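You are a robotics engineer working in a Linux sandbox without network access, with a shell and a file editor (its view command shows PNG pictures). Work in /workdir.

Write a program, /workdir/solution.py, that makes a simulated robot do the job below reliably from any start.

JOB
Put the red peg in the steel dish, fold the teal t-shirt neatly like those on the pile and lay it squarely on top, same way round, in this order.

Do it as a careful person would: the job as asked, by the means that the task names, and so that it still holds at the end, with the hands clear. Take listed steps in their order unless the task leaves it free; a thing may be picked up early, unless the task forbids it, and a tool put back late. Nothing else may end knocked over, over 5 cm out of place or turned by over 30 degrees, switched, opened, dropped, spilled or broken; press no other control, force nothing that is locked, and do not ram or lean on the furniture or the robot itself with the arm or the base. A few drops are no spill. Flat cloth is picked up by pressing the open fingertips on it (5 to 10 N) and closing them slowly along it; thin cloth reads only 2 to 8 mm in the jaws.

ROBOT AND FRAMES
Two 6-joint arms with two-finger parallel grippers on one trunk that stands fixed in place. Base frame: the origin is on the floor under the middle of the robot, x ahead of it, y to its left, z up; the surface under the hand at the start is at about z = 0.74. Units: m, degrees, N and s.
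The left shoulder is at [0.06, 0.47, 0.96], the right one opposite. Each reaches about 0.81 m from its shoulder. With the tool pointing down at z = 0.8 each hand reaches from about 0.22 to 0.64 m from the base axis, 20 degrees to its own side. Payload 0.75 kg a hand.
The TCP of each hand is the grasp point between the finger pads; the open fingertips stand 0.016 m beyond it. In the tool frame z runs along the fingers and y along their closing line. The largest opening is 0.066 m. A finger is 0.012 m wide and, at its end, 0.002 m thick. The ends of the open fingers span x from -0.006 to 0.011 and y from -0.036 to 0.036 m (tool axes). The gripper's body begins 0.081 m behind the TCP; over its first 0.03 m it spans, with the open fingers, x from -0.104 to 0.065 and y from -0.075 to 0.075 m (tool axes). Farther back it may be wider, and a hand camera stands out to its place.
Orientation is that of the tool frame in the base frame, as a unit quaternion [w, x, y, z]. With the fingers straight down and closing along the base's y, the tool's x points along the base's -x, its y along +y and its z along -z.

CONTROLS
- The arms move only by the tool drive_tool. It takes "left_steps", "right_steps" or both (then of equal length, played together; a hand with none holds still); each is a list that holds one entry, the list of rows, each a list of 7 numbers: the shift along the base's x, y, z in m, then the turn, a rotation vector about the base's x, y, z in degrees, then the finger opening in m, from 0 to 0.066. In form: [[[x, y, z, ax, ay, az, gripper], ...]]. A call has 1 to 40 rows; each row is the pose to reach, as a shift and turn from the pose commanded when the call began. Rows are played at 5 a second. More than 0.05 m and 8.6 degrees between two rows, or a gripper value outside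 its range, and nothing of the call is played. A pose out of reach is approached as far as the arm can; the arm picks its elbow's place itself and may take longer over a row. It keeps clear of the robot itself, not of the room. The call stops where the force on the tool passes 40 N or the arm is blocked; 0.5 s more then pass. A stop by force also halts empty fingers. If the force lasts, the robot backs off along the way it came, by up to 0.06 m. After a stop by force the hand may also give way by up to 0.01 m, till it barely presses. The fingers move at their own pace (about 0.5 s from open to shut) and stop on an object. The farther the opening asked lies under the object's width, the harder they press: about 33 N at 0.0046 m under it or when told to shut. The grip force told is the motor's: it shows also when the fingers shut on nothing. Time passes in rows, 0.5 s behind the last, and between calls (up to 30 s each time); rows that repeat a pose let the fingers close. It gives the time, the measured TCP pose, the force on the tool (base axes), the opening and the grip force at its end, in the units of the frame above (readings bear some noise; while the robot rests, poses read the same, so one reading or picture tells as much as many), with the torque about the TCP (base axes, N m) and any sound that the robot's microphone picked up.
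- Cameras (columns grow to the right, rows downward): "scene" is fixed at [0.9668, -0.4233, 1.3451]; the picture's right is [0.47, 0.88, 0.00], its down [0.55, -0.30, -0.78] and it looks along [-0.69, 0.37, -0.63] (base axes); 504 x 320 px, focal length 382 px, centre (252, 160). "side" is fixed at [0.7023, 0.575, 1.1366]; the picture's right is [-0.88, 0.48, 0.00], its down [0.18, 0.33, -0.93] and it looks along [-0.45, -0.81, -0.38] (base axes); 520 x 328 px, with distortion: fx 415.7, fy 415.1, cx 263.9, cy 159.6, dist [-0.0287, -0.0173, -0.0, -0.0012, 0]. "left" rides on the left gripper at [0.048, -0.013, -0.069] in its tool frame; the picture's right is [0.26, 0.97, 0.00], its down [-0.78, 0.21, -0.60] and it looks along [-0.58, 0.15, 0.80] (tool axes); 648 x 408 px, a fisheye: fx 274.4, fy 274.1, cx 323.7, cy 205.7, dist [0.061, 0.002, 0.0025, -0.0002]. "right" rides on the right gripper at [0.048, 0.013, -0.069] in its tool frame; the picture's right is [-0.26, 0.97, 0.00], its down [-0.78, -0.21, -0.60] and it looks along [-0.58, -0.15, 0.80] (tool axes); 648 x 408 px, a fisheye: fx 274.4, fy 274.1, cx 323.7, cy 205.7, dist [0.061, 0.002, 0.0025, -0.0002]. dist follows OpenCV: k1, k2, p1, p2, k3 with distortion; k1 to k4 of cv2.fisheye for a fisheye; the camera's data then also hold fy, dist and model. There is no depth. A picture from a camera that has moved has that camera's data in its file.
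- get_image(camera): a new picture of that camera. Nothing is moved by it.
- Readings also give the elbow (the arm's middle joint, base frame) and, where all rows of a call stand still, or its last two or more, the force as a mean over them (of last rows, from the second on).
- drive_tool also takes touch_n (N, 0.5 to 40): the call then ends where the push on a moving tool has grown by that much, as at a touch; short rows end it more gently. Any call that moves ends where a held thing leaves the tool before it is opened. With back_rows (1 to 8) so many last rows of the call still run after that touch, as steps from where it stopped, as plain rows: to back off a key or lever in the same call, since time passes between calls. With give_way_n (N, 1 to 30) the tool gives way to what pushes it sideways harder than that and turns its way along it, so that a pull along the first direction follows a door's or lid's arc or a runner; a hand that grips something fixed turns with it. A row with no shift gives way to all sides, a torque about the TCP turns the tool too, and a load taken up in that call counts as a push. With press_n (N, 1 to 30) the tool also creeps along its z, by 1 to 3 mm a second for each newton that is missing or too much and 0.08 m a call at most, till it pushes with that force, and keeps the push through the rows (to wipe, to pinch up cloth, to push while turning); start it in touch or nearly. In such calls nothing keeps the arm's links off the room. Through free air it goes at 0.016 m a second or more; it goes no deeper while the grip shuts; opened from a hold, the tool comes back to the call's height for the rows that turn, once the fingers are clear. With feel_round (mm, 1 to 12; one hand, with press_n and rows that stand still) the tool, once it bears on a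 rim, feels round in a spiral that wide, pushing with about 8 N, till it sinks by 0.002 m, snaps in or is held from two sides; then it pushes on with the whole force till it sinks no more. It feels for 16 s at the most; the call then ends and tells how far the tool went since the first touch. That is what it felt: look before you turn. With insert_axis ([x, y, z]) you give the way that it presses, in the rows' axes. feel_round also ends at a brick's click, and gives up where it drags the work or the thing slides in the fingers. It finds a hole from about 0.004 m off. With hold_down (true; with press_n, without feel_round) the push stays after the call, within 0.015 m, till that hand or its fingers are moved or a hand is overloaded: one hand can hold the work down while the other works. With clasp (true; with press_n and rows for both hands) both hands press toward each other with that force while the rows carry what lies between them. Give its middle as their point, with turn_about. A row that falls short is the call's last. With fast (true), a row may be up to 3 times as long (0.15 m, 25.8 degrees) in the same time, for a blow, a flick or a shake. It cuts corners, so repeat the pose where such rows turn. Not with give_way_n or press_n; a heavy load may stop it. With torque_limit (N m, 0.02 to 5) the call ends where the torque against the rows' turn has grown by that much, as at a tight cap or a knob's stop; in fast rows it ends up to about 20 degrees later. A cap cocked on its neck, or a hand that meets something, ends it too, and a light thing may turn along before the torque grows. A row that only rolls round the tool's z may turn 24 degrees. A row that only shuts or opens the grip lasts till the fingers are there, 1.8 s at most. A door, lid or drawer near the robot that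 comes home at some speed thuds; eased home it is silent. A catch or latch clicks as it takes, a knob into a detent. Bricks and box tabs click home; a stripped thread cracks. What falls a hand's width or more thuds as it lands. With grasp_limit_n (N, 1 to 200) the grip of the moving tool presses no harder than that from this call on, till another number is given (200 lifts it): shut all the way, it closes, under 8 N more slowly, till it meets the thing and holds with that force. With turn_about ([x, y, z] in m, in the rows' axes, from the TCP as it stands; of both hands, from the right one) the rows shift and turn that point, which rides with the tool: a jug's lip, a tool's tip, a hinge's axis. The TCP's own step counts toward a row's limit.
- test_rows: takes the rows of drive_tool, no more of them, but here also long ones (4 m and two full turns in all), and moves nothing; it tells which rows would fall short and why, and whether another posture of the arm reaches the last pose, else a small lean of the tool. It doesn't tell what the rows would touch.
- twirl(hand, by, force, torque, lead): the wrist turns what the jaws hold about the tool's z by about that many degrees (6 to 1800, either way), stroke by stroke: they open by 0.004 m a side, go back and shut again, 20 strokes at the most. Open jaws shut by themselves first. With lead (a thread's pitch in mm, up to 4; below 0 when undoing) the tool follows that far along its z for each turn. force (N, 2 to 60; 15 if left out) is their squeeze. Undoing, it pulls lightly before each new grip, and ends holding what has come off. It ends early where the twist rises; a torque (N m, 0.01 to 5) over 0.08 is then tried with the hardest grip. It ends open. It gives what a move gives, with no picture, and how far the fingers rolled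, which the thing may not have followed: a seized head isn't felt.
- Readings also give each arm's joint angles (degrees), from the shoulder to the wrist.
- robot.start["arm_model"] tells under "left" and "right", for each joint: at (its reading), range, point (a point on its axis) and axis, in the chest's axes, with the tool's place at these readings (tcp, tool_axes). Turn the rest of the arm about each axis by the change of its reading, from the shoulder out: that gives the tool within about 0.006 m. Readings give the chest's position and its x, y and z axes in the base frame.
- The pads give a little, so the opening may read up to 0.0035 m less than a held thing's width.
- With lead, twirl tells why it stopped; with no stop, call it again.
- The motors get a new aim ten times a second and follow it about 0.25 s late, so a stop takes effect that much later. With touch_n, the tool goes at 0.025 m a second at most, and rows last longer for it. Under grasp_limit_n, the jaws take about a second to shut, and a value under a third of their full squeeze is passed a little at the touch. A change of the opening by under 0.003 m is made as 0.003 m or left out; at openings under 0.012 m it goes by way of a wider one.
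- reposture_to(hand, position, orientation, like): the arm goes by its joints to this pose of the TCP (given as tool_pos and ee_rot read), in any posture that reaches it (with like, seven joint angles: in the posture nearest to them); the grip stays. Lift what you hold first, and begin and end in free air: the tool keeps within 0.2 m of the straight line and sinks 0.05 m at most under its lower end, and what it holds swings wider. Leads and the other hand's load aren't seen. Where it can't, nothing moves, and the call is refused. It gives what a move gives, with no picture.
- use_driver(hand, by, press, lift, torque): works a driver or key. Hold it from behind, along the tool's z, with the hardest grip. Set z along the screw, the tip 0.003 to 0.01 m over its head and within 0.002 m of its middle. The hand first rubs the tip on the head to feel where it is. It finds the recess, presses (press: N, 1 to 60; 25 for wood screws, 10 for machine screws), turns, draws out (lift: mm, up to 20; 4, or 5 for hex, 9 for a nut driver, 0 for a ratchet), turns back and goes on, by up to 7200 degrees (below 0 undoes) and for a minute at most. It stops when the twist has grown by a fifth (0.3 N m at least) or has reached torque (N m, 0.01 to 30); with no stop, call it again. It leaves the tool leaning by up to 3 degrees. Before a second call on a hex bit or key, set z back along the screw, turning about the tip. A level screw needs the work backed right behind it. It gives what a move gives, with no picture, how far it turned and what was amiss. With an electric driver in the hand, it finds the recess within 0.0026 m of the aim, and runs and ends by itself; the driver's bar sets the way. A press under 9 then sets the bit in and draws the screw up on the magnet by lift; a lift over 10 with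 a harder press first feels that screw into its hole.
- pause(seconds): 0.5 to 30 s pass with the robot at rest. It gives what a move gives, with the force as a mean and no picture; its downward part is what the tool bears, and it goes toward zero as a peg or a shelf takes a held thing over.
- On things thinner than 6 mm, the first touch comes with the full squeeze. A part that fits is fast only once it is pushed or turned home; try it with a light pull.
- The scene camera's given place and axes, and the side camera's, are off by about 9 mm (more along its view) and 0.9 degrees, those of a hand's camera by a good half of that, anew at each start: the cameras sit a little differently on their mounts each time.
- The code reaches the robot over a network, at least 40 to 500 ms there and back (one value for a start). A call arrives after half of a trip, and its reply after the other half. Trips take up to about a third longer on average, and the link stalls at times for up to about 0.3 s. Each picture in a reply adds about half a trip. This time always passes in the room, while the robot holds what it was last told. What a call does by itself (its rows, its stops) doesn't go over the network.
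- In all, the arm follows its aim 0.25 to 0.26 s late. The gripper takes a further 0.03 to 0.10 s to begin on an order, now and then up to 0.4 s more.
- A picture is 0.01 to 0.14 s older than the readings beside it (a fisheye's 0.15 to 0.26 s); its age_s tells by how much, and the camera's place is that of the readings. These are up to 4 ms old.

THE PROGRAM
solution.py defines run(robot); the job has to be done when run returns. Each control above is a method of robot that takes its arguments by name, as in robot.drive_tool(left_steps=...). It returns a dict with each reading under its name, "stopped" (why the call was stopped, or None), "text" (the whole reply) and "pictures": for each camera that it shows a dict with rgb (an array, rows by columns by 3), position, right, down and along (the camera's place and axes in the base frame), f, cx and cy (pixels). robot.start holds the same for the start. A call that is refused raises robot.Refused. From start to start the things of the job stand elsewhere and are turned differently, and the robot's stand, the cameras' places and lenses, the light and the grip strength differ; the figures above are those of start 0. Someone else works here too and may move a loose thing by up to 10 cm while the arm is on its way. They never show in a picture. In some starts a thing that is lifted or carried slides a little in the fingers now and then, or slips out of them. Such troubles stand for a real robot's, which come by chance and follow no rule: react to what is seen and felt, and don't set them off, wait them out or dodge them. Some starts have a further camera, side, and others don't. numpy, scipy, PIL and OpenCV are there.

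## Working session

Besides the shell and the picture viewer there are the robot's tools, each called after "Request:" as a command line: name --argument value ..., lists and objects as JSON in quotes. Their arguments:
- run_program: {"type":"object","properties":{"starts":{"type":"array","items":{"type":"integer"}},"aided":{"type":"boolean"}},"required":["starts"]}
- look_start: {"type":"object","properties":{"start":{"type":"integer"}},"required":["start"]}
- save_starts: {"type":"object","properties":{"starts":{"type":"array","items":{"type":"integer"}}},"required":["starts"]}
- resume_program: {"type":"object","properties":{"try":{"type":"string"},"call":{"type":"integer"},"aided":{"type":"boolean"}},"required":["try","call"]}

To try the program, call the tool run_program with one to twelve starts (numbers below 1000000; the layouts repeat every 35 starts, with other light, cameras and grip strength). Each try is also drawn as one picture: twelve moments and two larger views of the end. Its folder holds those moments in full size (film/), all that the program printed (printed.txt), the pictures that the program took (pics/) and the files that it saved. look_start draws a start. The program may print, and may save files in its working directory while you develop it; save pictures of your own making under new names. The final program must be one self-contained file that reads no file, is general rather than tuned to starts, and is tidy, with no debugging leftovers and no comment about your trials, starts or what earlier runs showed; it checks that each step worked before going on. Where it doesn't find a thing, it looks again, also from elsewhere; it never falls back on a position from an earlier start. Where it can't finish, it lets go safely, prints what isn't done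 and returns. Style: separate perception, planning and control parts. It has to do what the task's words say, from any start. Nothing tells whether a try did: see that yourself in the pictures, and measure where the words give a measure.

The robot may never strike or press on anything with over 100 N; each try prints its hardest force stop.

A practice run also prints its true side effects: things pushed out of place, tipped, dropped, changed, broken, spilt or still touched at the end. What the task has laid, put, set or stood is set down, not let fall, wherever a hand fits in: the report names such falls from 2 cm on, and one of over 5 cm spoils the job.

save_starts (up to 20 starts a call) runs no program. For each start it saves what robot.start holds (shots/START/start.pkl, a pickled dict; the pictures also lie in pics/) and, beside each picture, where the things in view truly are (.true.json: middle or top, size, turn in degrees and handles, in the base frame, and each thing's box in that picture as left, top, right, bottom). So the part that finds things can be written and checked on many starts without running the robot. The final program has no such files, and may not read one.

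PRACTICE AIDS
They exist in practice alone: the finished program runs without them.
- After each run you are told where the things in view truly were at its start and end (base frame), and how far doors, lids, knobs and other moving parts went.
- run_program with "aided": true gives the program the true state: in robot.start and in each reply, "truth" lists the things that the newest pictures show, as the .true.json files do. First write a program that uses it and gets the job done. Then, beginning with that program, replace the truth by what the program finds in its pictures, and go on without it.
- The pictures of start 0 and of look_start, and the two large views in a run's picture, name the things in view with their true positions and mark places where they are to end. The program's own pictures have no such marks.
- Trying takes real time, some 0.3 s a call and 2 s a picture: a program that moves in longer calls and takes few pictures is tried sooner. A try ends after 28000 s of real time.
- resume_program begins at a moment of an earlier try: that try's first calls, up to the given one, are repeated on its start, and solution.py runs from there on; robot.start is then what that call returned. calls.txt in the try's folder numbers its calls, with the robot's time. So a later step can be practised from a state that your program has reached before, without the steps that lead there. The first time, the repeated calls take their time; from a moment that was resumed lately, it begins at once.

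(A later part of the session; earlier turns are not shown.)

```bash
cd /workdir; cat src/10_see.py src/11_things.py
```

```text
# ======================================================================================
# Perception
# ======================================================================================

# A finger's outline near its end, and a hull of all of it, from its inner face (tool axes).
FINGER_EDGES = np.array([[(-0.0145, 0.0037, -0.025), (-0.0005, 0, 0.016)],
                         [(-0.0005, 0, 0.016), (0.009, 0, 0.016)],
                         [(0.009, 0.002, 0.016), (0.0183, 0.0167, -0.025)]])
FINGER_HULLS = (
    np.vstack([FINGER_EDGES.reshape(-1, 3), [(-0.032, 0.008, -0.075), (0.026, 0.03, -0.06), (0.026, 0.006, -0.06)]]),
    np.array([(x, y, z) for x in (-0.02, 0.021) for y, z in
              ((0.012, -0.025), (0.021, -0.024), (0.04, -0.03), (0.052, -0.05), (0.05, -0.08), (0.01, -0.08))]))

# The right half of a t-shirt's outline, from the middle of its hem to the nape.
HALF_SHIRT = np.array([(0, 0), (0, -0.167), (0.261, -0.167), (0.247, -0.207), (0.338, -0.259), (0.347, -0.253),
                       (0.40, -0.167), (0.438, -0.072), (0.452, -0.054), (0.442, -0.04), (0.437, -0.02), (0.436, 0)])
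SHIRT = np.vstack([HALF_SHIRT, HALF_SHIRT[-2:0:-1] * [1, -1]])


class HandEye:
    """How a hand and its camera truly lie, against what the motors tell."""

    # Likely sizes of the joints' offsets and of their sag (degrees), and of the arm's own shift (m).
    SPREADS = [1, 1, 1, 2.5, 2, 2.5] + [0.7, 0.7, 0.7, 1.0] + [0.006] * 3

    def __init__(self):
        self.values = np.zeros(len(self.SPREADS))
        self.mount = np.zeros(3)

    def error(self, jacobian):
        offsets = self.values[:6] + np.r_[0, self.values[6:10], 0] * jacobian[2] / 0.4
        return jacobian @ np.radians(offsets) + np.r_[self.values[10:], 0, 0, 0]


class View:
    """One picture of a hand's fisheye camera."""

    def __init__(self, picture, reading, jacobian, eye):
        self.rgb = picture["rgb"]
        self.reading, self.jacobian, self.eye = reading, jacobian, eye
        self.focal = np.array([picture["f"], picture.get("fy", picture["f"])])
        self.centre = np.array([picture["cx"], picture["cy"]])
        self.distortion = np.array(picture["dist"][:4])
        self.lens = (np.array(picture["position"]) - reading.tcp) @ reading.axes
        self.lens_axes = np.array([picture[key] for key in ("right", "down", "along")]) @ reading.axes
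        self.colour = cv2.GaussianBlur(self.rgb.astype(np.float32), (0, 0), 0.8)
        self._clear = None

    @property
    def pose(self):
        return nudged(self.reading, self.eye.error(self.jacobian))

    def _bend(self, angle):
        return 1 + sum(k * angle ** (2 * i + 2) for i, k in enumerate(self.distortion))

    def pixels_of_tool(self, points):
        ray = (points - self.lens - self.eye.mount) @ self.lens_axes.T
        radius = np.maximum(np.linalg.norm(ray[..., :2], axis=-1, keepdims=True), 1e-9)
        angle = np.minimum(np.arctan2(radius, ray[..., 2:]), 1.9)
        return ray[..., :2] / radius * angle * self._bend(angle) * self.focal + self.centre

    def pixels(self, points):
        pose = self.pose
        return self.pixels_of_tool((points - pose.tcp) @ pose.axes)

    def tool_rays(self, pixels):
        flat = (pixels - self.centre) / self.focal
        bent = np.maximum(np.linalg.norm(flat, axis=-1, keepdims=True), 1e-9)
        angle = bent
        for _ in range(6):
            angle = bent / self._bend(angle)
        return np.concatenate([flat / bent * np.sin(angle), np.cos(angle)], -1) @ self.lens_axes

    def cast(self, tool_rays):
        """The lens's place and these rays in the base frame."""
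        pose = self.pose
        return pose.tcp + pose.axes @ (self.lens + self.eye.mount), tool_rays @ pose.axes.T

    @property
    def clear(self):
        """Mask of the pixels that show neither the own fingers nor the lens's dark rim."""
        if self._clear is None:
            hidden = np.zeros(self.rgb.shape[:2], np.uint8)
            share = np.linspace(0, 1, 7)[:, None, None, None]
            for hull in FINGER_HULLS:
                for side in (-1, 1):
                    corners = (hull + [0, self.reading.opening / 2, 0]) * [1, side, 1]
                    lines = (corners[:, None] * share + corners * (1 - share)).reshape(-1, 3)
                    cv2.fillConvexPoly(hidden, cv2.convexHull(self.pixels_of_tool(lines).astype(np.int32)), 1)
            rows, columns = np.indices(hidden.shape)
            hidden[np.hypot(columns - self.centre[0], rows - self.centre[1]) > 0.48 * hidden.shape[1]] = 1
            hidden[[0, -1]] = 1
            self._clear = cv2.dilate(hidden, np.ones((11, 11))) == 0
        return self._clear

    def teal(self):
        red, green, blue = np.moveaxis(self.colour, -1, 0)
        return (np.minimum(green, blue) - red) / (green + 12) > 0.2

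    def red(self):
        red, green, blue = np.moveaxis(self.colour, -1, 0)
        return (red - np.maximum(green, blue) > 0.26 * (red + 12)) & (green - blue < 0.3 * (red - blue))

    def warm(self):
        red, _, blue = np.moveaxis(self.colour, -1, 0)
        return red - blue > 0.33 * (red + 12)

    def glints(self):
        """How far each pixel is on a thin, bright and colourless line (0 to 1)."""
        light = np.log(self.colour.mean(-1) + 10)
        ridge = cv2.morphologyEx(light, cv2.MORPH_TOPHAT, cv2.getStructuringElement(cv2.MORPH_ELLIPSE, (11, 11)))
        coloured = cv2.dilate((self.warm() | self.teal()).astype(np.uint8), np.ones((7, 7))) > 0
        return np.where(coloured, 0, np.clip(ridge / 0.15 - 0.3, 0, 1))

    def border(self, mask, count=300):
        """Rays (tool axes) through the border of a mask's large blobs, where nothing hides it."""
        contours = cv2.findContours(mask.astype(np.uint8), cv2.RETR_EXTERNAL, cv2.CHAIN_APPROX_NONE)[0]
        points = np.vstack([c[:, 0] for c in contours if cv2.contourArea(c) > 300] + [np.zeros((0, 2), int)])
        value = self.colour.max(-1)
        robot = (value < 0.45 * np.median(value[self.clear])) & ~mask
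        robot = cv2.dilate(cv2.morphologyEx(robot.astype(np.uint8), cv2.MORPH_OPEN, np.ones((7, 7))), np.ones((9, 9)))
        points = points[(self.clear & (robot == 0))[points[:, 1], points[:, 0]]]
        rays = self.tool_rays(points.astype(float))
        rays = rays[self.cast(rays)[1][:, 2] < -0.25]
        return rays[::max(1, len(rays) // count)]

    def sample(self, image, points):
        """An image's values at points of the room, and whether each is in plain sight."""
        pixel = np.round(self.pixels(points)).astype(int)
        column = np.clip(pixel[..., 0], 0, image.shape[1] - 1)
        row = np.clip(pixel[..., 1], 0, image.shape[0] - 1)
        return image[row, column], self.clear[row, column]


def on_level(lens, rays, z):
    return lens[:2] + rays[..., :2] * (z - lens[2]) / np.minimum(rays[..., 2:], -0.05)


def lifted(points, z):
    return np.concatenate([points, np.full_like(points[..., :1], z)], -1)


def find_mount(views):
    """The camera's offset on its hand, from where the open fingers show against the brighter room."""
    view = views[0]
    light = np.log(np.max([v.colour.max(-1) for v in views], 0) + 10)
    share = np.linspace(0.08, 0.92, 12)[:, None]
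    points, normals = [], []
    for side in (-1, 1):
        edges = (FINGER_EDGES + [0, view.reading.opening / 2, 0]) * [1, side, 1]
        inside = view.pixels_of_tool(edges.mean((0, 1)))
        for start, end in edges:
            points.append(start + share * (end - start))
            pixel = view.pixels_of_tool(points[-1])
            normal = np.gradient(pixel, axis=0)[:, ::-1] * [1, -1]
            normal *= np.sign(((pixel - inside) * normal).sum(1, keepdims=True))
            normals.append(normal / np.linalg.norm(normal, axis=1, keepdims=True))
    points, normals = np.vstack(points), np.vstack(normals)
    grid = np.indices((9, 9, 9)).reshape(3, -1).T - 4
    offset = np.zeros(3)
    for step, reach in ((0.0025, 5.0), (0.001, 2.5), (0.0004, 1.5)):
        offsets = offset + grid * step
        pixel = view.pixels_of_tool(points - offsets[:, None])
        outer, inner = (map_coordinates(light, np.moveaxis((pixel + k * normals)[..., ::-1], -1, 0), order=1,
                                        mode="nearest") for k in (reach, -reach))
        score = np.clip(outer - inner, -0.6, 0.6).mean(1) - 160 * (offsets ** 2).sum(1)
        offset = offsets[score.argmax()]
    return view.eye.mount + offset


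class Plan:
    """A grid over the table, on which what several views show is put together."""

    def __init__(self, frame=Frame((0, 0), 0), s=(0.1, 0.86), t=(-0.7, 0.6), cell=0.004):
        self.frame, self.cell = frame, cell
        self.local = np.stack(np.meshgrid(np.arange(*s, cell), np.arange(*t, cell), indexing="ij"), -1)
        self.points = frame.place(self.local)

    def votes(self, views, masks, z):
        """From 1 where all views show their mask to -1 where none does; 0 where unseen."""
        total, weight = np.zeros((2, *self.points.shape[:2]))
        points = lifted(self.points, z)
        for view, mask in zip(views, masks):
            hit, seen = view.sample(mask, points)
            ray = points - view.cast(np.zeros(3))[0]
            share = seen * (np.abs(ray[..., 2]) / np.linalg.norm(ray, axis=-1)) ** 4
            total += share * (2.0 * hit - 1)
            weight += share
        return (total / (weight + 0.01)).astype(np.float32)

    def disc(self, radius):
        return cv2.getStructuringElement(cv2.MORPH_ELLIPSE, (2 * round(radius / self.cell) + 1,) * 2)

    def stamp(self, polygon, angle, line=0.0):
        """A polygon, or its edge as a line so wide, drawn round the middle of a kernel that sums to 1."""
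        half = int((np.linalg.norm(polygon, axis=1).max() + line) / self.cell) + 2
        kernel = np.zeros((2 * half + 1,) * 2, np.float32)
        corners = Frame((0, 0), angle - self.frame.angle).place(polygon) / self.cell + half
        corners = [np.round(16 * corners[:, ::-1]).astype(np.int32)]
        if line:
            cv2.polylines(kernel, corners, True, 1, round(line / self.cell), shift=4)
        else:
            cv2.fillPoly(kernel, corners, 1, shift=4)
        return kernel / kernel.sum()

    def best(self, scores_at, angles):
        """The frame with the highest score among all cells and angles, and that score."""
        best = (None, -np.inf)
        for angle in angles:
            scores = scores_at(angle)
            cell = np.unravel_index(scores.argmax(), scores.shape)
            if scores[cell] > best[1]:
                best = (Frame(self.points[cell], angle), float(scores[cell]))
        return best

    def best_match(self, votes, polygon, angles):
        """The frame in which a polygon covers the votes best."""
        middle = (polygon.max(0) + polygon.min(0)) / 2
        frame, _ = self.best(lambda angle: mean_under(self.stamp(polygon - middle, angle), votes), angles)
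        return frame.moved(*-middle)


def mean_under(kernel, grid):
    return cv2.filter2D(grid, -1, kernel, borderType=cv2.BORDER_CONSTANT)


def plan_round(spot, reach, cell):
    return Plan(Frame(spot, 0), (-reach, reach), (-reach, reach), cell)


def misses(view, rays, frame, polygon, height=0.0, base=TABLE):
    """By about how many pixels rays pass outside the silhouette of a polygon of some height."""
    lens, rays = view.cast(rays)
    levels = (0.002,) if height == 0 else np.linspace(0.002, height - 0.002, 2 + int(height / 0.02))
    gap = np.min([outside_by(frame.local(on_level(lens, rays, base + z)), polygon) for z in levels], 0)
    return gap * view.focal[0] * np.abs(rays[:, 2]) ** 1.5 / (lens[2] - base)


def fit(errors, spreads, widths=(12, 4, 1.5)):
    """Values near zero (within their spreads) that make most of the pixel errors small."""
    spreads = np.array(spreads, float)
    values = np.zeros(len(spreads))
    for width in widths:
        def residuals(x):
            error = errors(x * spreads)
            return np.r_[0.3 * np.sign(error) * np.sqrt(np.log1p((error / width) ** 2)) * 1.5, x]
        values = least_squares(residuals, values, diff_step=None, max_nfev=25, xtol=1e-3, ftol=1e-4).x
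    return values * spreads


def calibrate(views, eyes):
    """Find the spread-out shirt and both hands' errors together; gives it and the fit's quality."""
    masks = [view.teal() for view in views]
    plan = Plan()
    guess = plan.best_match(plan.votes(views, masks, TABLE), SHIRT, range(-180, 180, 6))
    borders = [view.border(mask, 120) for view, mask in zip(views, masks)]

    def adopt(x):
        for eye, values in zip(eyes, np.split(x[4:], len(eyes))):
            eye.values = values
        return guess.moved(x[0], x[1], x[2], (0.22, 0)), 1 + x[3]

    def errors(x):
        frame, scale = adopt(x)
        return np.concatenate([misses(v, b, frame, SHIRT * scale) for v, b in zip(views, borders)])

    x = fit(errors, [0.05, 0.05, 10, 0.01] + HandEye.SPREADS * len(eyes))
    return Garment(*adopt(x)), np.mean(np.abs(errors(x)) < 2.5)


class Garment:
    """The shirt as it lies: its frame (at the middle of the hem, toward the collar) and its folds.

    A fold is told by where it passes the two ends of the part that is left: "left" and "right" by
    their t at the hem and at the shoulder, "waist" by its s at the right and at the left.
    """

    def __init__(self, frame, scale, folds=None):
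        self.frame, self.scale, self.folds = frame, scale, dict(folds or {})
        self.length = SHIRT[:, 0].max() * scale

    def but(self, frame=None, **folds):
        return Garment(frame or self.frame, self.scale, {**self.folds, **folds})

    def folded(self, width, length):
        """This shirt as it lies when it is folded to a size."""
        return self.but(left=np.full(2, width / 2), right=np.full(2, -width / 2), waist=np.full(2, self.length - length))

    @property
    def width(self):
        return np.mean(self.folds["left"] - self.folds["right"])

    @property
    def folded_length(self):
        return self.length - np.mean(self.folds["waist"])

    @property
    def middle(self):
        """The frame at the middle of the folded shirt."""
        return self.frame.moved(self.length - self.folded_length / 2, np.mean([self.folds["left"], self.folds["right"]]))

    @property
    def thickness(self):
        return (0.0, 0.010, 0.012, 0.028)[len(self.folds)]

    @property
    def outline(self):
        outline = SHIRT * self.scale
        for name, (a, b) in self.folds.items():
            line = {"left": ((self.length, b), (0, a)), "right": ((0, a), (self.length, b)),
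                    "waist": ((b, 0.1), (a, -0.1))}[name]
            outline = cut(outline, *line)
        return outline


def align(views, guess, near=None, reach=0.03, slack=0.015, base=TABLE, radius=0.1, swivel=2):
    """Fit a garment to what the views show, or only round one of its points; gives it and the fit's quality."""
    pivot = guess.outline.mean(0) if near is None else np.array(near)
    borders = []
    for view in views:
        rays = view.border(view.teal(), 600)
        if near is not None:
            rays = rays[np.linalg.norm(guess.frame.local(on_level(*view.cast(rays), base)) - pivot, axis=1) < radius]
        borders.append(rays[::max(1, len(rays) // 200)])
    if sum(map(len, borders)) < 20:
        return guess, 0.0

    def adopt(x):
        folds = {name: fold + x[3 + 2 * i:5 + 2 * i] for i, (name, fold) in enumerate(guess.folds.items())}
        return guess.but(guess.frame.moved(*x[:3], pivot), **folds)

    def errors(x):
        shirt = adopt(x)
        outline = shirt.outline
        return np.concatenate([misses(view, rays, shirt.frame, outline, shirt.thickness, base)
                               for view, rays in zip(views, borders)])

    spreads = [reach, reach, 8 if near is None else swivel] + [slack] * 2 * len(guess.folds)
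    x = fit(errors, spreads, (15, 5, 2) if near is None else (25, 8, 4))
    return adopt(x), np.mean(np.abs(errors(x)) < (4 if near is None else 8))


def search(views, guess, angles=range(-30, 31, 3)):
    """Find a garment anywhere on the table, turned about as guessed."""
    plan = Plan()
    votes = plan.votes(views, [view.teal() for view in views], TABLE + guess.thickness / 2)
    frame = plan.best_match(votes, guess.outline, [guess.frame.angle + angle for angle in angles])
    return align(views, guess.but(frame))


PEG_LENGTH, PEG_HEIGHT = 0.08, 0.016
DISH_RIM = rounded_rectangle(0.127, 0.097, 0.02)
DISH_HEIGHT = 0.027


def find_peg(views, pile, near=None, floor=TABLE):
    """The frame of a red blob of the peg's size that is no part of a larger thing, or None."""
    plan = Plan(cell=0.002) if near is None else plan_round(near, 0.18, 0.0015)
    z = floor + PEG_HEIGHT / 2
    red = plan.votes(views, [view.red() for view in views], z) > 0.05
    warm = plan.votes(views, [view.warm() for view in views], z) > 0.05
    count, labels = cv2.connectedComponents(cv2.morphologyEx(red.astype(np.uint8), cv2.MORPH_CLOSE, plan.disc(0.008)))
    found = []
    for label in range(1, count):
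        blob = (labels == label).astype(np.uint8)
        points = plan.points[blob > 0]
        if len(points) * plan.cell ** 2 < 0.0004:
            continue
        frame = Frame(points.mean(0), bearing(np.linalg.svd(points - points.mean(0), full_matrices=False)[2][0]))
        low, high = np.percentile(frame.local(points), (1, 99), axis=0)
        length, width = high - low
        crowd = warm[cv2.dilate(blob, plan.disc(0.018)) > cv2.dilate(blob, plan.disc(0.008))].mean()
        on_pile = outside_by(pile.shirt.frame.local(frame.origin[None]), pile.shirt.outline)[0] < 0.012
        if 0.05 < length < 0.11 and width < 0.035 and crowd < 0.25 and not on_pile:
            away = 0 if near is None else np.linalg.norm(frame.origin - near)
            found.append((abs(length - PEG_LENGTH) + 0.2 * crowd + 0.2 * away, frame.moved(*(low + high) / 2)))
    return min(found, key=lambda pair: pair[0])[1] if found else None


def find_dish(views, near=None):
    """The frame of the steel dish, by its gleaming rim, or None."""
    plan = Plan(cell=0.003) if near is None else plan_round(near, 0.2, 0.0015)
    z = TABLE + DISH_HEIGHT
    seen = plan.votes(views, [view.clear for view in views], z)
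    gleam = cv2.GaussianBlur(plan.votes(views, [view.glints() for view in views], z) + seen, (0, 0), 1.0) / 2
    frame, score = plan.best(lambda angle: mean_under(plan.stamp(DISH_RIM, angle, 0.003), gleam)
                             - mean_under(plan.stamp(DISH_RIM * 1.3, angle, 0.006), gleam), range(0, 180, 4))
    find_dish.score = score
    return frame if score > 0.15 else None


class Pile:
    """The pile's top shirt, as a folded garment, and the level that it offers."""

    def __init__(self, shirt, top):
        self.shirt, self.top = shirt, top

    def at(self, middle):
        return Pile(self.shirt.but(middle.moved(*-self.shirt.frame.local(self.shirt.middle.origin))), self.top)


def seams(views, frame, z):
    """How strongly thin dark lines, as of a collar, show in a patch round a frame."""
    points = lifted(Plan(frame, (-0.025, 0.025), (-0.05, 0.05), 0.002).points, z)
    depths = []
    for view in views:
        green, seen = view.sample(view.colour[..., 1], points)
        if seen.all():
            light = cv2.GaussianBlur(np.log(green + 10), (0, 0), 1.0)
            depths.append(np.mean(cv2.morphologyEx(light, cv2.MORPH_BLACKHAT, np.ones((13, 13))) ** 2))
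    return np.mean(depths) if depths else np.nan


def find_pile(views, scale, known=None):
    """Find the pile and measure its shirts, or find a known pile again; None if it is not seen."""
    masks = [view.warm() for view in views]
    shirt = Garment(None, scale).folded(0.19 * scale, 0.23 * scale) if known is None else known.shirt
    height = 0.06 if known is None else known.top - TABLE
    plan = Plan()
    angles = range(-180, 180, 4) if known is None else shirt.frame.angle + np.arange(-32, 33, 4)
    guess = plan.best_match(plan.votes(views, masks, TABLE + height - 0.01), shirt.outline, angles)
    middle = (shirt.length - shirt.folded_length / 2, 0)
    if known is None:
        front, back = (seams(views, guess.moved(middle[0] + s, 0), TABLE + height) for s in (0.055, -0.055))
        log('  seams', round(front * 1e3, 2), round(back * 1e3, 2))
        if not max(front, back) > 2 * min(back, front):
            return None
        guess = guess.moved(0, 0, 0 if front > back else 180, middle)
    borders = []
    for view, mask in zip(views, masks):
        rays = view.border(mask, 600)
        rays = rays[outside_by(guess.local(on_level(*view.cast(rays), TABLE + height / 2)), shirt.outline) < 0.06]
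        borders.append(rays[::max(1, len(rays) // 120)])
    if sum(map(len, borders)) < 40:
        return None

    def adopt(x):
        sized = shirt.folded(shirt.width + x[3], shirt.folded_length + x[4])
        return Pile(sized.but(guess.moved(*x[:3], middle)), TABLE + height + x[5])

    def errors(x):
        pile = adopt(x)
        return np.concatenate([misses(view, rays, pile.shirt.frame, pile.shirt.outline, pile.top - TABLE)
                               for view, rays in zip(views, borders)])

    spreads = [0.03, 0.03, 8] + ([0.01, 0.01, 0.006] if known is None else [0.001] * 3)
    x = fit(errors, spreads, (10, 4))
    return adopt(x) if np.mean(1 / (1 + (errors(x) / 3) ** 2)) > 0.4 else None
```

```bash
cd /workdir; cat dev/dbg.py dev/var.py dev/starts.py tools/mk.sh tools/dry.py tools/top.py tools/strip.py tools/crop.py tools/hand.py; diff src_old19/40_job.py src/40_job.py; ls runs | tail -30; ls runs/020_start0
```

```text
import pickle,time
LOG=open('log.txt','w')
def log(*a): print(*a,file=LOG,flush=True)
BODY=np.array([[x,y,z] for x,yy in((-0.104,0.04),(-0.03,0.075),(0.065,0.075)) for y in(-yy,yy) for z in(-0.081,-0.111)])
PICS=[]; TAG=['']
def tag(t): TAG[0]=t; log('==',t)
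def truth(r,name):
    for t in r.get('truth',[]):
        if t['name']==name: return t
_cf=Arm.command_for
def cf(s,pose):
    c=_cf(s,pose); q=s.aim_joints; e=np.linalg.norm(s.chain.forward(q)[0]+s.eye.error(s.aim_jacobian)[:3]-pose.tcp)
    if not hasattr(s,'n'): s.n=0
    s.n+=(e>0.006 or abs(q[5])>168)
    if s.n>12: return c
    if e>0.006 or q[1]>67.5 or q[2]<12: log('  UNREACHABLE',s.hand,np.round(pose.tcp,3),round(e,3),q.round())
    if abs(q[4])<15: log('  WRIST',s.hand,np.round(pose.tcp,3),q.round())
    if abs(q[5])>168: log('  ROLL',s.hand,np.round(pose.tcp,3),q.round())
    B=pose.tcp+BODY@pose.axes.T
    if ((B[:,0]<0.162)&(B[:,2]<0.905)).any(): log('  PLATE',s.hand,np.round(pose.tcp,3))
    if B[:,2].min()<0.755: log('  TABLE',s.hand,np.round(pose.tcp,3))
    return c
Arm.command_for=cf
JL=[]; ROWS={}; _rf=Arm.rows_for
def rf(s,poses):
    r=_rf(s,poses); ROWS[s.hand].append(r); return r
Arm.rows_for=rf
_mv=Rig.move; NCALL=[0]
def mv(s,paths,**kw):
    pre={h:tuple(s[h].reading) for h in paths}
    for h in paths: ROWS[h]=[]
    ok=_mv(s,paths,**kw); r=s.reply
    for h in paths:
        a=s[h]; log(f"t={r['clock']:.1f} {h} tip {np.round(a.tip,3)} err {np.round((a.pose.tcp-a.aim.tcp)*1000)} dR {np.round(turn_between(a.aim.axes,a.pose.axes),1)} F {a.force} w {r[h+'_width']}")
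    for h in paths: JL.append((h,kw.get('press_n',0),ok,s[h].joints,s[h].aim_joints,s[h].lag.copy(),s[h].jacobian[2],pre[h],ROWS[h]))
    ex=[l for l in r['text'].split('\n') if l and not l.startswith(('clock','left_','right_','chest','left joints','right joints','stops so far'))and 'stops so far' not in l]
    if ex or not ok: log('  !!',ok,r['stopped'],ex)
    return ok
Rig.move=mv
_vw=Rig.view
def vw(s,hand,reply=None):
    v=_vw(s,hand,reply); PICS.append((TAG[0],hand,v if TAG[0]=='cal' else pack(v))); sh=truth(s.shown,'teal t-shirt')
    if sh and str(sh)!=getattr(s,'lastsh',''): s.lastsh=str(sh); log('  truth',{k:x for k,x in sh.items() if k not in('name','corners','box')})
    return v
Rig.view=vw
def scene(rig):
    r=rig.robot.get_image(camera='scene')
    if 'pictures' in r: PICS.append((TAG[0],'scene',r['pictures']['scene']))
def pack(v):
    if isinstance(v,dict): return v
    p=v.pose; A=v.lens_axes@p.axes.T
    return dict(rgb=v.rgb,position=v.cast(np.zeros(3))[0],right=A[0],down=A[1],along=A[2],f=v.focal[0],fy=v.focal[1],cx=v.centre[0],cy=v.centre[1],dist=v.distortion,model='fisheye',clear=np.packbits(v.clear),
            raw=dict(reading=tuple(v.reading),jacobian=v.jacobian,lens=v.lens,lens_axes=v.lens_axes,values=v.eye.values,mount=v.eye.mount))
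def dump():
    P=pickle.Pickler(open('pics.pkl','wb')); P.fast=True; P.dump([(t,h,pack(v)) for t,h,v in PICS]); del P; pickle.dump(JL,open('joints.pkl','wb'))
def show(g,q=None): log('  SHIRT',g.frame.origin.round(3),round(g.frame.angle,1),{k:np.round(v,3).tolist() for k,v in g.folds.items()},'q',q and round(q,2))
def which(robot):
    return min(STARTS,key=lambda k:np.abs(np.array(STARTS[k])-robot.start['left_tool_pos']).sum())
def run(robot):
    import traceback
    try: main(robot)
    except Exception:
        log(traceback.format_exc()); print('EXC',traceback.format_exc().split('\n')[-2])
    finally: dump()
def report(j):
    f=lambda F:F and (F.origin.round(3).tolist(),round(F.angle))
    log('  THINGS peg',f(j.peg),'dish',f(j.dish),'pile',j.pile and (f(j.pile.shirt.middle),np.round([j.pile.shirt.width,j.pile.shirt.folded_length,j.pile.top],3)))
def main(robot):
    V.update(VAR.get(which(robot),{})); log(V); Job(robot).do()
VAR={0:dict(),1:dict(pb=0.028),2:dict(pb=0.04),3:dict(psag=0.7),
4:dict(psag=0.1),5:dict(pt=0.074,hb=0.018),6:dict(pl1=0,hang=0,hb=0.018),7:dict(inset=0.0,dip=0.01),
8:dict(pz=0.014),9:dict(pz=0.03,pl1=-16,tl=33),10:dict(plean=6,bc=(0.395,0.1)),11:dict(ps=0.009,pcomb=0.015)}
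STARTS={0: [0.3469, 0.0693, 0.9928], 1: [0.3468, 0.0726, 1.0203], 2: [0.3503, 0.0504, 0.9745], 3: [0.2788, 0.0801, 1.054], 4: [0.3472, 0.0653, 0.9766], 5: [0.3195, 0.1537, 1.0236], 6: [0.2854, 0.0528, 1.0471], 7: [0.3387, 0.1024, 0.9903], 8: [0.3422, 0.0919, 1.0206], 9: [0.2789, 0.0816, 1.0642], 10: [0.3334, 0.1193, 1.0125], 11: [0.3466, 0.0721, 0.9772], 12: [0.3401, 0.1005, 1.0434], 13: [0.284, 0.0589, 1.0501], 14: [0.3474, 0.0699, 1.0056], 15: [0.3358, 0.1119, 1.0131], 16: [0.2803, 0.0748, 1.0675], 17: [0.285, 0.0529, 1.0643], 18: [0.2782, 0.0835, 1.0711], 19: [0.2838, 0.0586, 1.0581], 20: [0.3393, 0.1035, 1.0387], 21: [0.3369, 0.1095, 1.0278], 22: [0.3305, 0.1272, 1.0102], 23: [0.3305, 0.1269, 1.0238], 24: [0.3465, 0.0721, 0.986], 25: [0.3277, 0.1355, 1.0549], 26: [0.278, 0.0834, 1.0532], 27: [0.2805, 0.0725, 1.0671], 28: [0.3379, 0.1042, 0.9874], 29: [0.3492, 0.059, 1.0226], 30: [0.3807, 0.1737, 0.9888], 31: [0.3465, 0.0744, 1.0371], 32: [0.2766, 0.0873, 1.0732], 33: [0.3433, 0.0883, 1.0069], 34: [0.3507, 0.0489, 1.032]}
#!/bin/bash
cd /workdir; cat src/[0-4]*.py dev/starts.py dev/dbg.py "$@" > solution.py
# offline check: perfect robot, perception stubbed out
import sys,os,pickle,numpy as np,importlib.util,json,glob
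from scipy.spatial.transform import Rotation as Rot
class Fake:
    class Refused(Exception): pass
    def __init__(s,k,S):
        s.start=pickle.load(open(f'/workdir/shots/{k}/start.pkl','rb')); s.T={}; s.S=S
        for f in glob.glob(f'/workdir/shots/{k}/pics/*.true.json'):
            for t in json.load(open(f))['things']: s.T[t['name']]=t
        s.r=dict(s.start); s.r['text']=''; s.r['stopped']=None; s.K={h:S.Chain(s.start,h) for h in S.HANDS}
    def drive_tool(s,left_steps=None,right_steps=None,**kw):
        r=dict(s.r); tr={}
        for h,st in(('left',left_steps),('right',right_steps)):
            q=r[h+'_ee_rot']; R=Rot.from_quat([*q[1:],q[0]]); p=np.array(r[h+'_tool_pos']); tr[h]=[(p,R)]*40
            if st:
                a=np.array(st[0]); n=len(a); assert n<=40
                assert np.linalg.norm(np.diff(np.vstack([np.zeros(3),a[:,:3]]),axis=0),axis=1).max()<=0.05
                tr[h]=[(p+x[:3],Rot.from_rotvec(x[3:6],degrees=True)*R) for x in a]
                j=np.array(r[h+'_joint angles'])[[0,1,3,4,5,6]]
                for p,R in tr[h][::3]+tr[h][-1:]: j=s.K[h].inverse(s.S.Pose(p,R.as_matrix(),0),j)[0]
                r[h+'_joint angles']=np.insert(j,2,0)
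                r[h+'_tool_pos']=p.tolist(); q=R.as_quat(); r[h+'_ee_rot']=[q[3],*q[:3]]; r[h+'_width']=max(0.003,a[-1,6])
        B=np.array([[x,y,z] for x,yy in((-0.104,0.04),(-0.07,0.04),(-0.03,0.075),(0,0.075),(0.035,0.075),(0.065,0.035)) for y in(-yy,-yy/2,0,yy/2,yy) for z in(-0.081,-0.105,-0.13,-0.15)]+[[0,y,z] for y in(-.036,.036) for z in(0.016,-0.03)])
        g=min(np.linalg.norm((tr['left'][i][0]+tr['left'][i][1].apply(B))[:,None]-(tr['right'][i][0]+tr['right'][i][1].apply(B)),axis=-1).min() for i in range(n))
        if g<0.035: s.S.log('  HANDS CLOSE',round(g,3))
        r['clock']+=n*0.2+0.6; s.r=r; return r
    def get_image(s,camera): return {'pictures':s.start['pictures'],'text':''}
    def pause(s,seconds): return s.r
for k in map(int,sys.argv[1].split(',')):
    os.chdir('/tmp'); sp=importlib.util.spec_from_file_location('S','/workdir/solution.py'); S=importlib.util.module_from_spec(sp); sp.loader.exec_module(S)
    f=Fake(k,S); sh=f.T['teal t-shirt']; oc=np.array(sh['own_corners'])[:,:2]; hem=(oc[0]+oc[1])/2
    S.Arm.LAG=np.zeros(6); S.dump=lambda:0; S.find_mount=lambda v:np.zeros(3); S.FAKE=f
    S.calibrate=lambda v,e:(S.Garment(S.Frame(hem,S.bearing(np.array(sh['neck'][:2])-hem)),1.0),1.0)
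    S.align=lambda v,g,**k:(g,1.0); S.search=lambda v,g,*a,**k:(g,1.0)
    if os.path.exists('/workdir/tools/stubs.py'): exec(open('/workdir/tools/stubs.py').read())
    S.run(f); t=''; bad={}
    for l in open('/tmp/log.txt').read().split('\n'):
        if l.startswith('=='): t=l
        if l.startswith(('  UNR','  PLA','  TAB','  HAN','  WRI','  ROL')): bad.setdefault((t,*l.split()[:2]),[]).append(l)
    print('start',k,'clock %.0f'%f.r['clock']); [print('  ',k[0],len(b),b[len(b)//2]) for k,b in bad.items()]
import sys,pickle; sys.path.insert(0,'tools')
from geo import *; from montage import montage
# top.py run starts cols scale x0,x1,y0,y1[,z] tag...
def fuse(ps,box,z,res=0.001):
    x0,x1,y0,y1=box; X,Y=np.meshgrid(np.arange(x1,x0,-res),np.arange(y1,y0,-res),indexing='ij'); P=np.stack([X,Y,np.full_like(X,z)],-1)
    best=np.zeros(X.shape); out=np.zeros((*X.shape,3),np.uint8)
    for p in ps:
        uv=project(p,P).astype(np.float32); clear=np.unpackbits(p['clear'])[:408*648].reshape(408,648)
        d=P-p['position']; w=cv2.remap(clear,uv[...,0],uv[...,1],cv2.INTER_NEAREST)*abs(d[...,2])/np.linalg.norm(d,axis=-1)**2
        im=cv2.remap(p['rgb'],uv[...,0],uv[...,1],cv2.INTER_CUBIC); m=w>best; out[m]=im[m]; best[m]=w[m]
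    out=out[:,:,::-1].copy()
    for x in np.arange(np.ceil(x0*10),x1*10)/10:
        for y in np.arange(np.ceil(y0*10),y1*10)/10: cv2.circle(out,(int((y1-y)/res),int((x1-x)/res)),1,(0,0,255),-1)
    return out
if __name__=='__main__':
    run,starts,cols,scale=sys.argv[1],sys.argv[2].split(','),int(sys.argv[3]),float(sys.argv[4]); box=list(map(float,sys.argv[5].split(','))); z=box[4] if len(box)>4 else 0.748
    ims=[];labs=[]
    for s in starts:
        A=pickle.load(open(f'runs/{run}_start{s}/pics.pkl','rb'))
        for t in sys.argv[6:]:
            ims.append(fuse([p for tag,c,p in A if tag==t and c!='scene'],box[:4],z)); labs.append(f'{s} {t}')
    cv2.imwrite('viz/m1.png',montage(ims,cols,scale,labs))
import sys,pickle,re; sys.path.insert(0,'tools')
from geo import *; from montage import montage
# strip.py run starts cols scale s0,s1,t,z tag...  top view in the shirt's own frame (last SHIRT line of that tag)
def fuse(ps,P):
    best=np.zeros(P.shape[:2]); out=np.zeros((*P.shape[:2],3),np.uint8)
    for p in ps:
        uv=project(p,P).astype(np.float32); clear=np.unpackbits(p['clear'])[:408*648].reshape(408,648)
        d=P-p['position']; w=cv2.remap(clear,uv[...,0],uv[...,1],cv2.INTER_NEAREST)*abs(d[...,2])/np.linalg.norm(d,axis=-1)**2
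        im=cv2.remap(p['rgb'],uv[...,0],uv[...,1],cv2.INTER_CUBIC); m=w>best; out[m]=im[m]; best[m]=w[m]
    return out[:,:,::-1].copy()
def frame(run,s,tag):
    L=open(f'runs/{run}_start{s}/log.txt').read().split('\n'); i=L.index('== '+tag)
    l=next(x for x in L[i:] if 'SHIRT' in x); m=re.match(r'\s*SHIRT \[(.*?)\] (\S+) (\{.*\})',l)
    return np.array(m[1].split(),float),np.radians(float(m[2])),eval(m[3])
if __name__=='__main__':
    run,starts,cols,scale=sys.argv[1],sys.argv[2].split(','),int(sys.argv[3]),float(sys.argv[4]); s0,s1,t,z=map(float,sys.argv[5].split(','))
    ims=[];labs=[]
    for s in starts:
        A=pickle.load(open(f'runs/{run}_start{s}/pics.pkl','rb'))
        for tag in sys.argv[6:]:
            try: o,a,f=frame(run,s,tag)
            except Exception: ims.append(np.zeros((len(np.arange(s1,s0,-.001)),len(np.arange(t,-t,-.001)),3),np.uint8)); labs.append(s); continue
            mid=np.mean([f['left'],f['right']]) if 'left' in f and 'right' in f else 0
            S,T=np.meshgrid(np.arange(s1,s0,-.001),np.arange(t,-t,-.001)+mid,indexing='ij')
            P=np.stack([o[0]+S*np.cos(a)-T*np.sin(a),o[1]+S*np.sin(a)+T*np.cos(a),np.full_like(S,z)],-1)
            im=fuse([p for tg,c,p in A if tg==tag and c!='scene'],P)
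            for tt in(-0.0945,0,0.0945): im[::4,int((t-tt)*1000)]=(0,0,255)
            ims.append(im); labs.append(f'{s} {tag}')
    cv2.imwrite('viz/m1.png',montage(ims,cols,scale,labs))
import sys,pickle,glob; sys.path.insert(0,'tools')
from geo import *; from montage import montage
# crop.py run starts cols size x,y,z,r  tag:cam[:index] ...   virtual pinhole view aimed at a point ('P' = pile)
from views import things
def aimed(p,c,r,size):
    if 'model' not in p and 'dist' not in p: p=dict(p,dist=[0]*5,model='pinhole',fy=p['f'])
    o=np.array(p['position']); a=np.array(c)-o; d=np.linalg.norm(a); a/=d
    rt=np.cross(a,[0,0,1]) if abs(a[2])<0.9 else np.cross(a,[1,0,0]); rt/=np.linalg.norm(rt); dn=np.cross(a,rt)
    u=np.linspace(-r,r,size); P=np.array(c)+u[None,:,None]*rt+u[:,None,None]*dn
    uv=project(p,P).astype(np.float32)
    return cv2.remap(p['rgb'],uv[...,0],uv[...,1],cv2.INTER_CUBIC)[:,:,::-1].copy()
if __name__=='__main__':
    run,starts,cols,size=sys.argv[1],sys.argv[2].split(','),int(sys.argv[3]),int(sys.argv[4]); ims=[];labs=[]
    for s in starts:
        A=pickle.load(open(f'runs/{run}_start{s}/pics.pkl','rb')); pile=things(s.split('_')[0])['folded orange t-shirt']['centre']
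        for spec in sys.argv[5:]:
            t,cam,i,box=spec.split(':'); b=box.split(',')
            if b[0]=='P': c=np.array(pile)+[0,0,float(b[1])]; r=float(b[2])
            else: c=list(map(float,b[:3])); r=float(b[3])
            L=[p for tag,k,p in A if tag==t and k==cam]
            ims.append(aimed(L[int(i)],c,r,size) if len(L)>max(int(i),-int(i)-1) else np.zeros((size,size,3),np.uint8)); labs.append(f'{s} {t}')
    cv2.imwrite('viz/m1.png',montage(ims,cols,1.0,labs))
import sys,pickle; sys.path.insert(0,'tools')
from geo import *; from montage import montage
# hand.py run starts cols size tag:cam:i:r ... : view of the hand camera, level, aimed at a point just under the fingertips
run,starts,cols,size=sys.argv[1],sys.argv[2].split(','),int(sys.argv[3]),int(sys.argv[4]); ims=[];labs=[]
for s in starts:
    A=pickle.load(open(f'runs/{run}_start{s}/pics.pkl','rb'))
    for spec in sys.argv[5:]:
        t,cam,i,r=spec.split(':'); L=[p for tag,k,p in A if tag==t and k==cam]
        if not L: ims.append(np.zeros((size,size,3),np.uint8)); labs.append(''); continue
        im=L[int(i)]['rgb'][:,:,::-1]; r=int(r); cx=324+(8 if cam=='left' else -8); y0=max(0,min(408-2*r,235-r))
        ims.append(cv2.resize(im[y0:y0+2*r,cx-r:cx+r],(size,size),interpolation=cv2.INTER_CUBIC)); labs.append(f'{s} {t} {cam[0]}')
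cv2.imwrite('viz/m1.png',montage(ims,cols,1.0,labs))
94,95c94,95
<     def slide(self, goal, spots, yaws):
<         paths = slide_paths(self.shirt.frame, goal, {hand: np.array(spot) for hand, spot in spots.items()}, yaws, 0.006 + self.shirt.thickness ** 2 * 8)
---
>     def slide(self, goal, spots, yaws, splay=0.0):
>         paths = slide_paths(self.shirt.frame, goal, {hand: np.array(spot) for hand, spot in spots.items()}, yaws, 0.006 + self.shirt.thickness ** 2 * 8, splay)
151c151
<         bite, apart = V.get('hb', 0.023), V.get('ht', 0.072)
---
>         bite, apart = V.get('hb', 0.02), V.get('ht', 0.072)
172c172
<         land = V.get('land', 0.405) * shirt.scale
---
>         land = V.get('land', 0.402) * shirt.scale
201,202c201,206
<         for first in range(0, len(path), 5):
<             rig.move({hand: path[first:first + 5]}, trust=0.3)
---
>         done = 0
>         for _ in range(len(path) // 4 + 5):
>             if done < len(path) and rig.move({hand: path[done:done + 4]}, trust=0.8):
>                 done += 4
>             elif done < len(path):
>                 done = max(0, np.argmin([np.linalg.norm(pose.tcp - rig[hand].pose.tcp) for pose in path]) - 1)
209,212c213,229
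<         tag('slide4')
<         middle = self.shirt.frame.local(self.shirt.middle.origin)
<         arm = 0.097 * heading(-40)
<         self.slide(Frame(V.get('bc', (0.32, 0.10)), 150).moved(*-middle), {"left": middle + arm, "right": middle - arm}, {"left": 5, "right": -73})
---
>         rig, goal = self.rig, Frame(V.get('bc', (0.385, 0.10)), V.get('bh', 176))
>         for _ in range(5):
>             middle = self.shirt.middle
>             angle, shift = wrap(goal.angle - middle.angle), goal.origin - middle.origin
>             if abs(angle) < 14 and np.linalg.norm(shift) < 0.022:
>                 return
>             tag('slide4')
>             share = 1 / np.ceil(abs(angle) / V.get('mt', 66))
>             angle, direction = angle * share, 85 - angle * share / 2
>             spots = spots_abreast(self.shirt, direction)
>             self.slide(Frame(middle.origin + share * shift, middle.angle + angle).moved(*-np.mean(list(spots.values()), 0)),
>                        spots, dict.fromkeys(HANDS, direction - 90), 14)
>             tag('turned')
>             views = rig.look({"left": look_pose("left", self.shirt.middle.origin + [0.0, 0.04], -20, 0.25),
>                               "right": look_pose("right", self.shirt.middle.origin + [0.0, -0.2], 0, 0.25)})
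>             self.shirt, quality = search(views, self.shirt.folded(0.185, 0.225), np.linspace(-angle - np.sign(angle) * 8, np.sign(angle) * 12, 25))
>             show(self.shirt, quality); log('  middle', self.shirt.middle.origin.round(3))
217c234
<         views = rig.look({"left": look_pose("left", self.shirt.middle.origin + [0.02, 0.05], -60, 0.25),
---
>         views = rig.look({"left": look_pose("left", self.shirt.middle.origin + [0.0, 0.03], -20, 0.25),
221,229c238,245
<         shirt, bite, apart = self.shirt, V.get('pb', 0.04), V.get('pt', 0.062)
<         middle = np.interp(np.mean(shirt.folds["waist"]) + 0.05, (0, shirt.length), (shirt.folds["left"] + shirt.folds["right"]) / 2)
<         edge = lambda t: (np.interp(t, (-0.1, 0.1), shirt.folds["waist"]), t)
<         places = {"left": (edge(middle - apart), 0, -1, bite), "right": (edge(middle + apart), 0, -1, bite)}
<         tilts = {"left": -V.get('tl', 28), "right": V.get('tr', 15)}
<         rig.go({hand: hand_pose(shirt.frame(*places[hand][0]), 0.17, shirt.frame.angle + 90 * places[hand][2], tilts[hand]) for hand in HANDS})
<         grips, frames = self.pinch(places, 'bundle', sweep=0.02, tilts=tilts)
<         goal, level, length = self.pile.shirt.middle, self.pile.top - TABLE + 0.005, shirt.folded_length - bite
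<         twist, high, hang = wrap(goal.angle + 180 - shirt.frame.angle), level + length + 0.02, V.get('hang', -20)
---
>         shirt, bite, apart = self.shirt, V.get('pb', 0.034), V.get('pt', 0.066)
>         middle, top = (shirt.folds["left"][1] + shirt.folds["right"][1]) / 2, shirt.length - 0.01
>         places = {hand: ((top, middle - SIDE[hand] * apart), 180, 1, bite) for hand in HANDS}
>         tilts = {"left": -V.get('tl', 28), "right": V.get('tr', 10)}
>         rig.go({hand: hand_pose(shirt.frame(*places[hand][0]), 0.17, shirt.frame.angle - 90, tilts[hand]) for hand in HANDS})
>         grips, frames = self.pinch(places, 'bundle', lean=V.get('plean', 0), sweep=0.02, tilts=tilts)
>         goal, level, length = self.pile.shirt.middle, self.pile.top - TABLE + 0.005, top - bite - np.mean(shirt.folds["waist"])
>         twist, high, hang = wrap(goal.angle + 180 - shirt.frame.angle), level + length + 0.045, V.get('hang', -10)
234,236c250,252
<             turned = [heading(shirt.frame.angle + angle - 90) for angle in np.linspace(*np.broadcast_to(twists, 2), len(points))]
<             return {hand: grip.carry(points + side * half * lifted(np.array(turned), 0), leans, twists, grip.tilt)
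<                     for (hand, grip), side in zip(grips.items(), (1, -1))}
---
>             turned = np.array([heading(shirt.frame.angle + angle - 90) for angle in np.linspace(*np.broadcast_to(twists, 2), len(points))])
>             return {hand: grip.carry(points + SIDE[hand] * half * lifted(turned, 0), leans, twists, grip.tilt)
>                     for hand, grip in grips.items()}
238,239c254,255
<         apex = centre + V.get('fwd', 0.05) * shirt.frame.along
<         rig.move(carry(descent(apex, centre, (high, 0.015), 0.7)[::-1], (0, hang / 2), 0), step=0.03, trust=0.9)
---
>         apex = centre - V.get('fwd', 0.07) * shirt.frame.along
>         rig.move(carry(descent(apex, centre, (high, 0.015), 0.5)[::-1], (grips["left"].lean, 0), 0), step=0.03, trust=0.9)
241,247c257,263
<         end = goal(bite - shirt.folded_length / 2 - V.get('px', -0.003), 0)
<         start = end + (length + V.get('drag', 0.0)) * goal.along
<         rig.move(carry(lifted(np.linspace(apex, start, 9), high), (hang / 2, hang), (0, twist)), step=0.03)
<         scene(rig); [rig.view(hand) for hand in HANDS]
<         paths = carry(descent(start, end, (level + length - V.get('dip', 0.0), level + V.get('pz', 0.024)), V.get('psag', 0.3)), (hang, V.get('pl1', 0)), twist)
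<         rig.move({hand: path[:6] for hand, path in paths.items()}, step=0.02)
<         tag('laying'); scene(rig); [rig.view(hand) for hand in HANDS]
---
>         end = goal(length - shirt.folded_length / 2 + V.get('px', 0.004), 0)
>         start = end - (length - V.get('inset', 0.012)) * goal.along
>         rig.move(carry(lifted(np.linspace(apex, start, 9)[[*range(9), 8, 8]], high), (0, hang), (0, twist)), step=0.02)
>         scene(rig)
>         paths = carry(descent(start, end, (level + length - V.get('dip', 0.0), level + V.get('pz', 0.022)), V.get('psag', 0.4)), (hang, V.get('pl1', -10)), twist)
>         rig.move({hand: path[:6] for hand, path in paths.items()}, step=0.015)
>         tag('laying'); scene(rig)
250c266
<         rig.move({hand: release_path(hand, rig[hand].aim, -goal.along, V.get('pg', 0.024), V.get('pcomb', 0.02)) for hand in HANDS})
---
>         rig.move({hand: release_path(hand, rig[hand].aim, goal.along, V.get('pg', 0.022), V.get('pcomb', 0.03)) for hand in HANDS})
258d273
<         rig.go({"left": look_pose("left", self.shirt.middle.origin + [0.02, 0.12], -60, 0.25)})
261c276
<         self.push_pile("right", Frame(V.get('pc', (0.33, -0.14)), home.angle), (V.get('t1', 25),) * 2)
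---
>         self.push_pile("right", Frame(V.get('pc', (0.32, -0.14)), home.angle), (20, V.get('t1', 30)))
271c286
<         rig.look({"right": look_pose("right", home.origin + [0.0, 0.03], 90, 0.3)})
---
>         rig.rise(["right"], 0.08)
273c288
<         rig.look({"right": hand_pose(home.origin + [0.03, 0.2], 0.12, 90, -15)}); scene(rig)
---
>         tag('endside'); rig.look({"right": hand_pose(home.origin + [0.03, 0.22], 0.14, 90, -15)}); scene(rig)
018_start4
018_start5
018_start6
018_start7
018_start8
018_start9
019_start0
019_start1
019_start10
019_start11
019_start2
019_start3
019_start4
019_start5
019_start6
019_start7
019_start8
019_start9
020_start0
020_start1
020_start10
020_start11
020_start2
020_start3
020_start4
020_start5
020_start6
020_start7
020_start8
020_start9
calls.txt
film
film.png
joints.pkl
log.txt
pics
pics.pkl
printed.txt
solution.py
```

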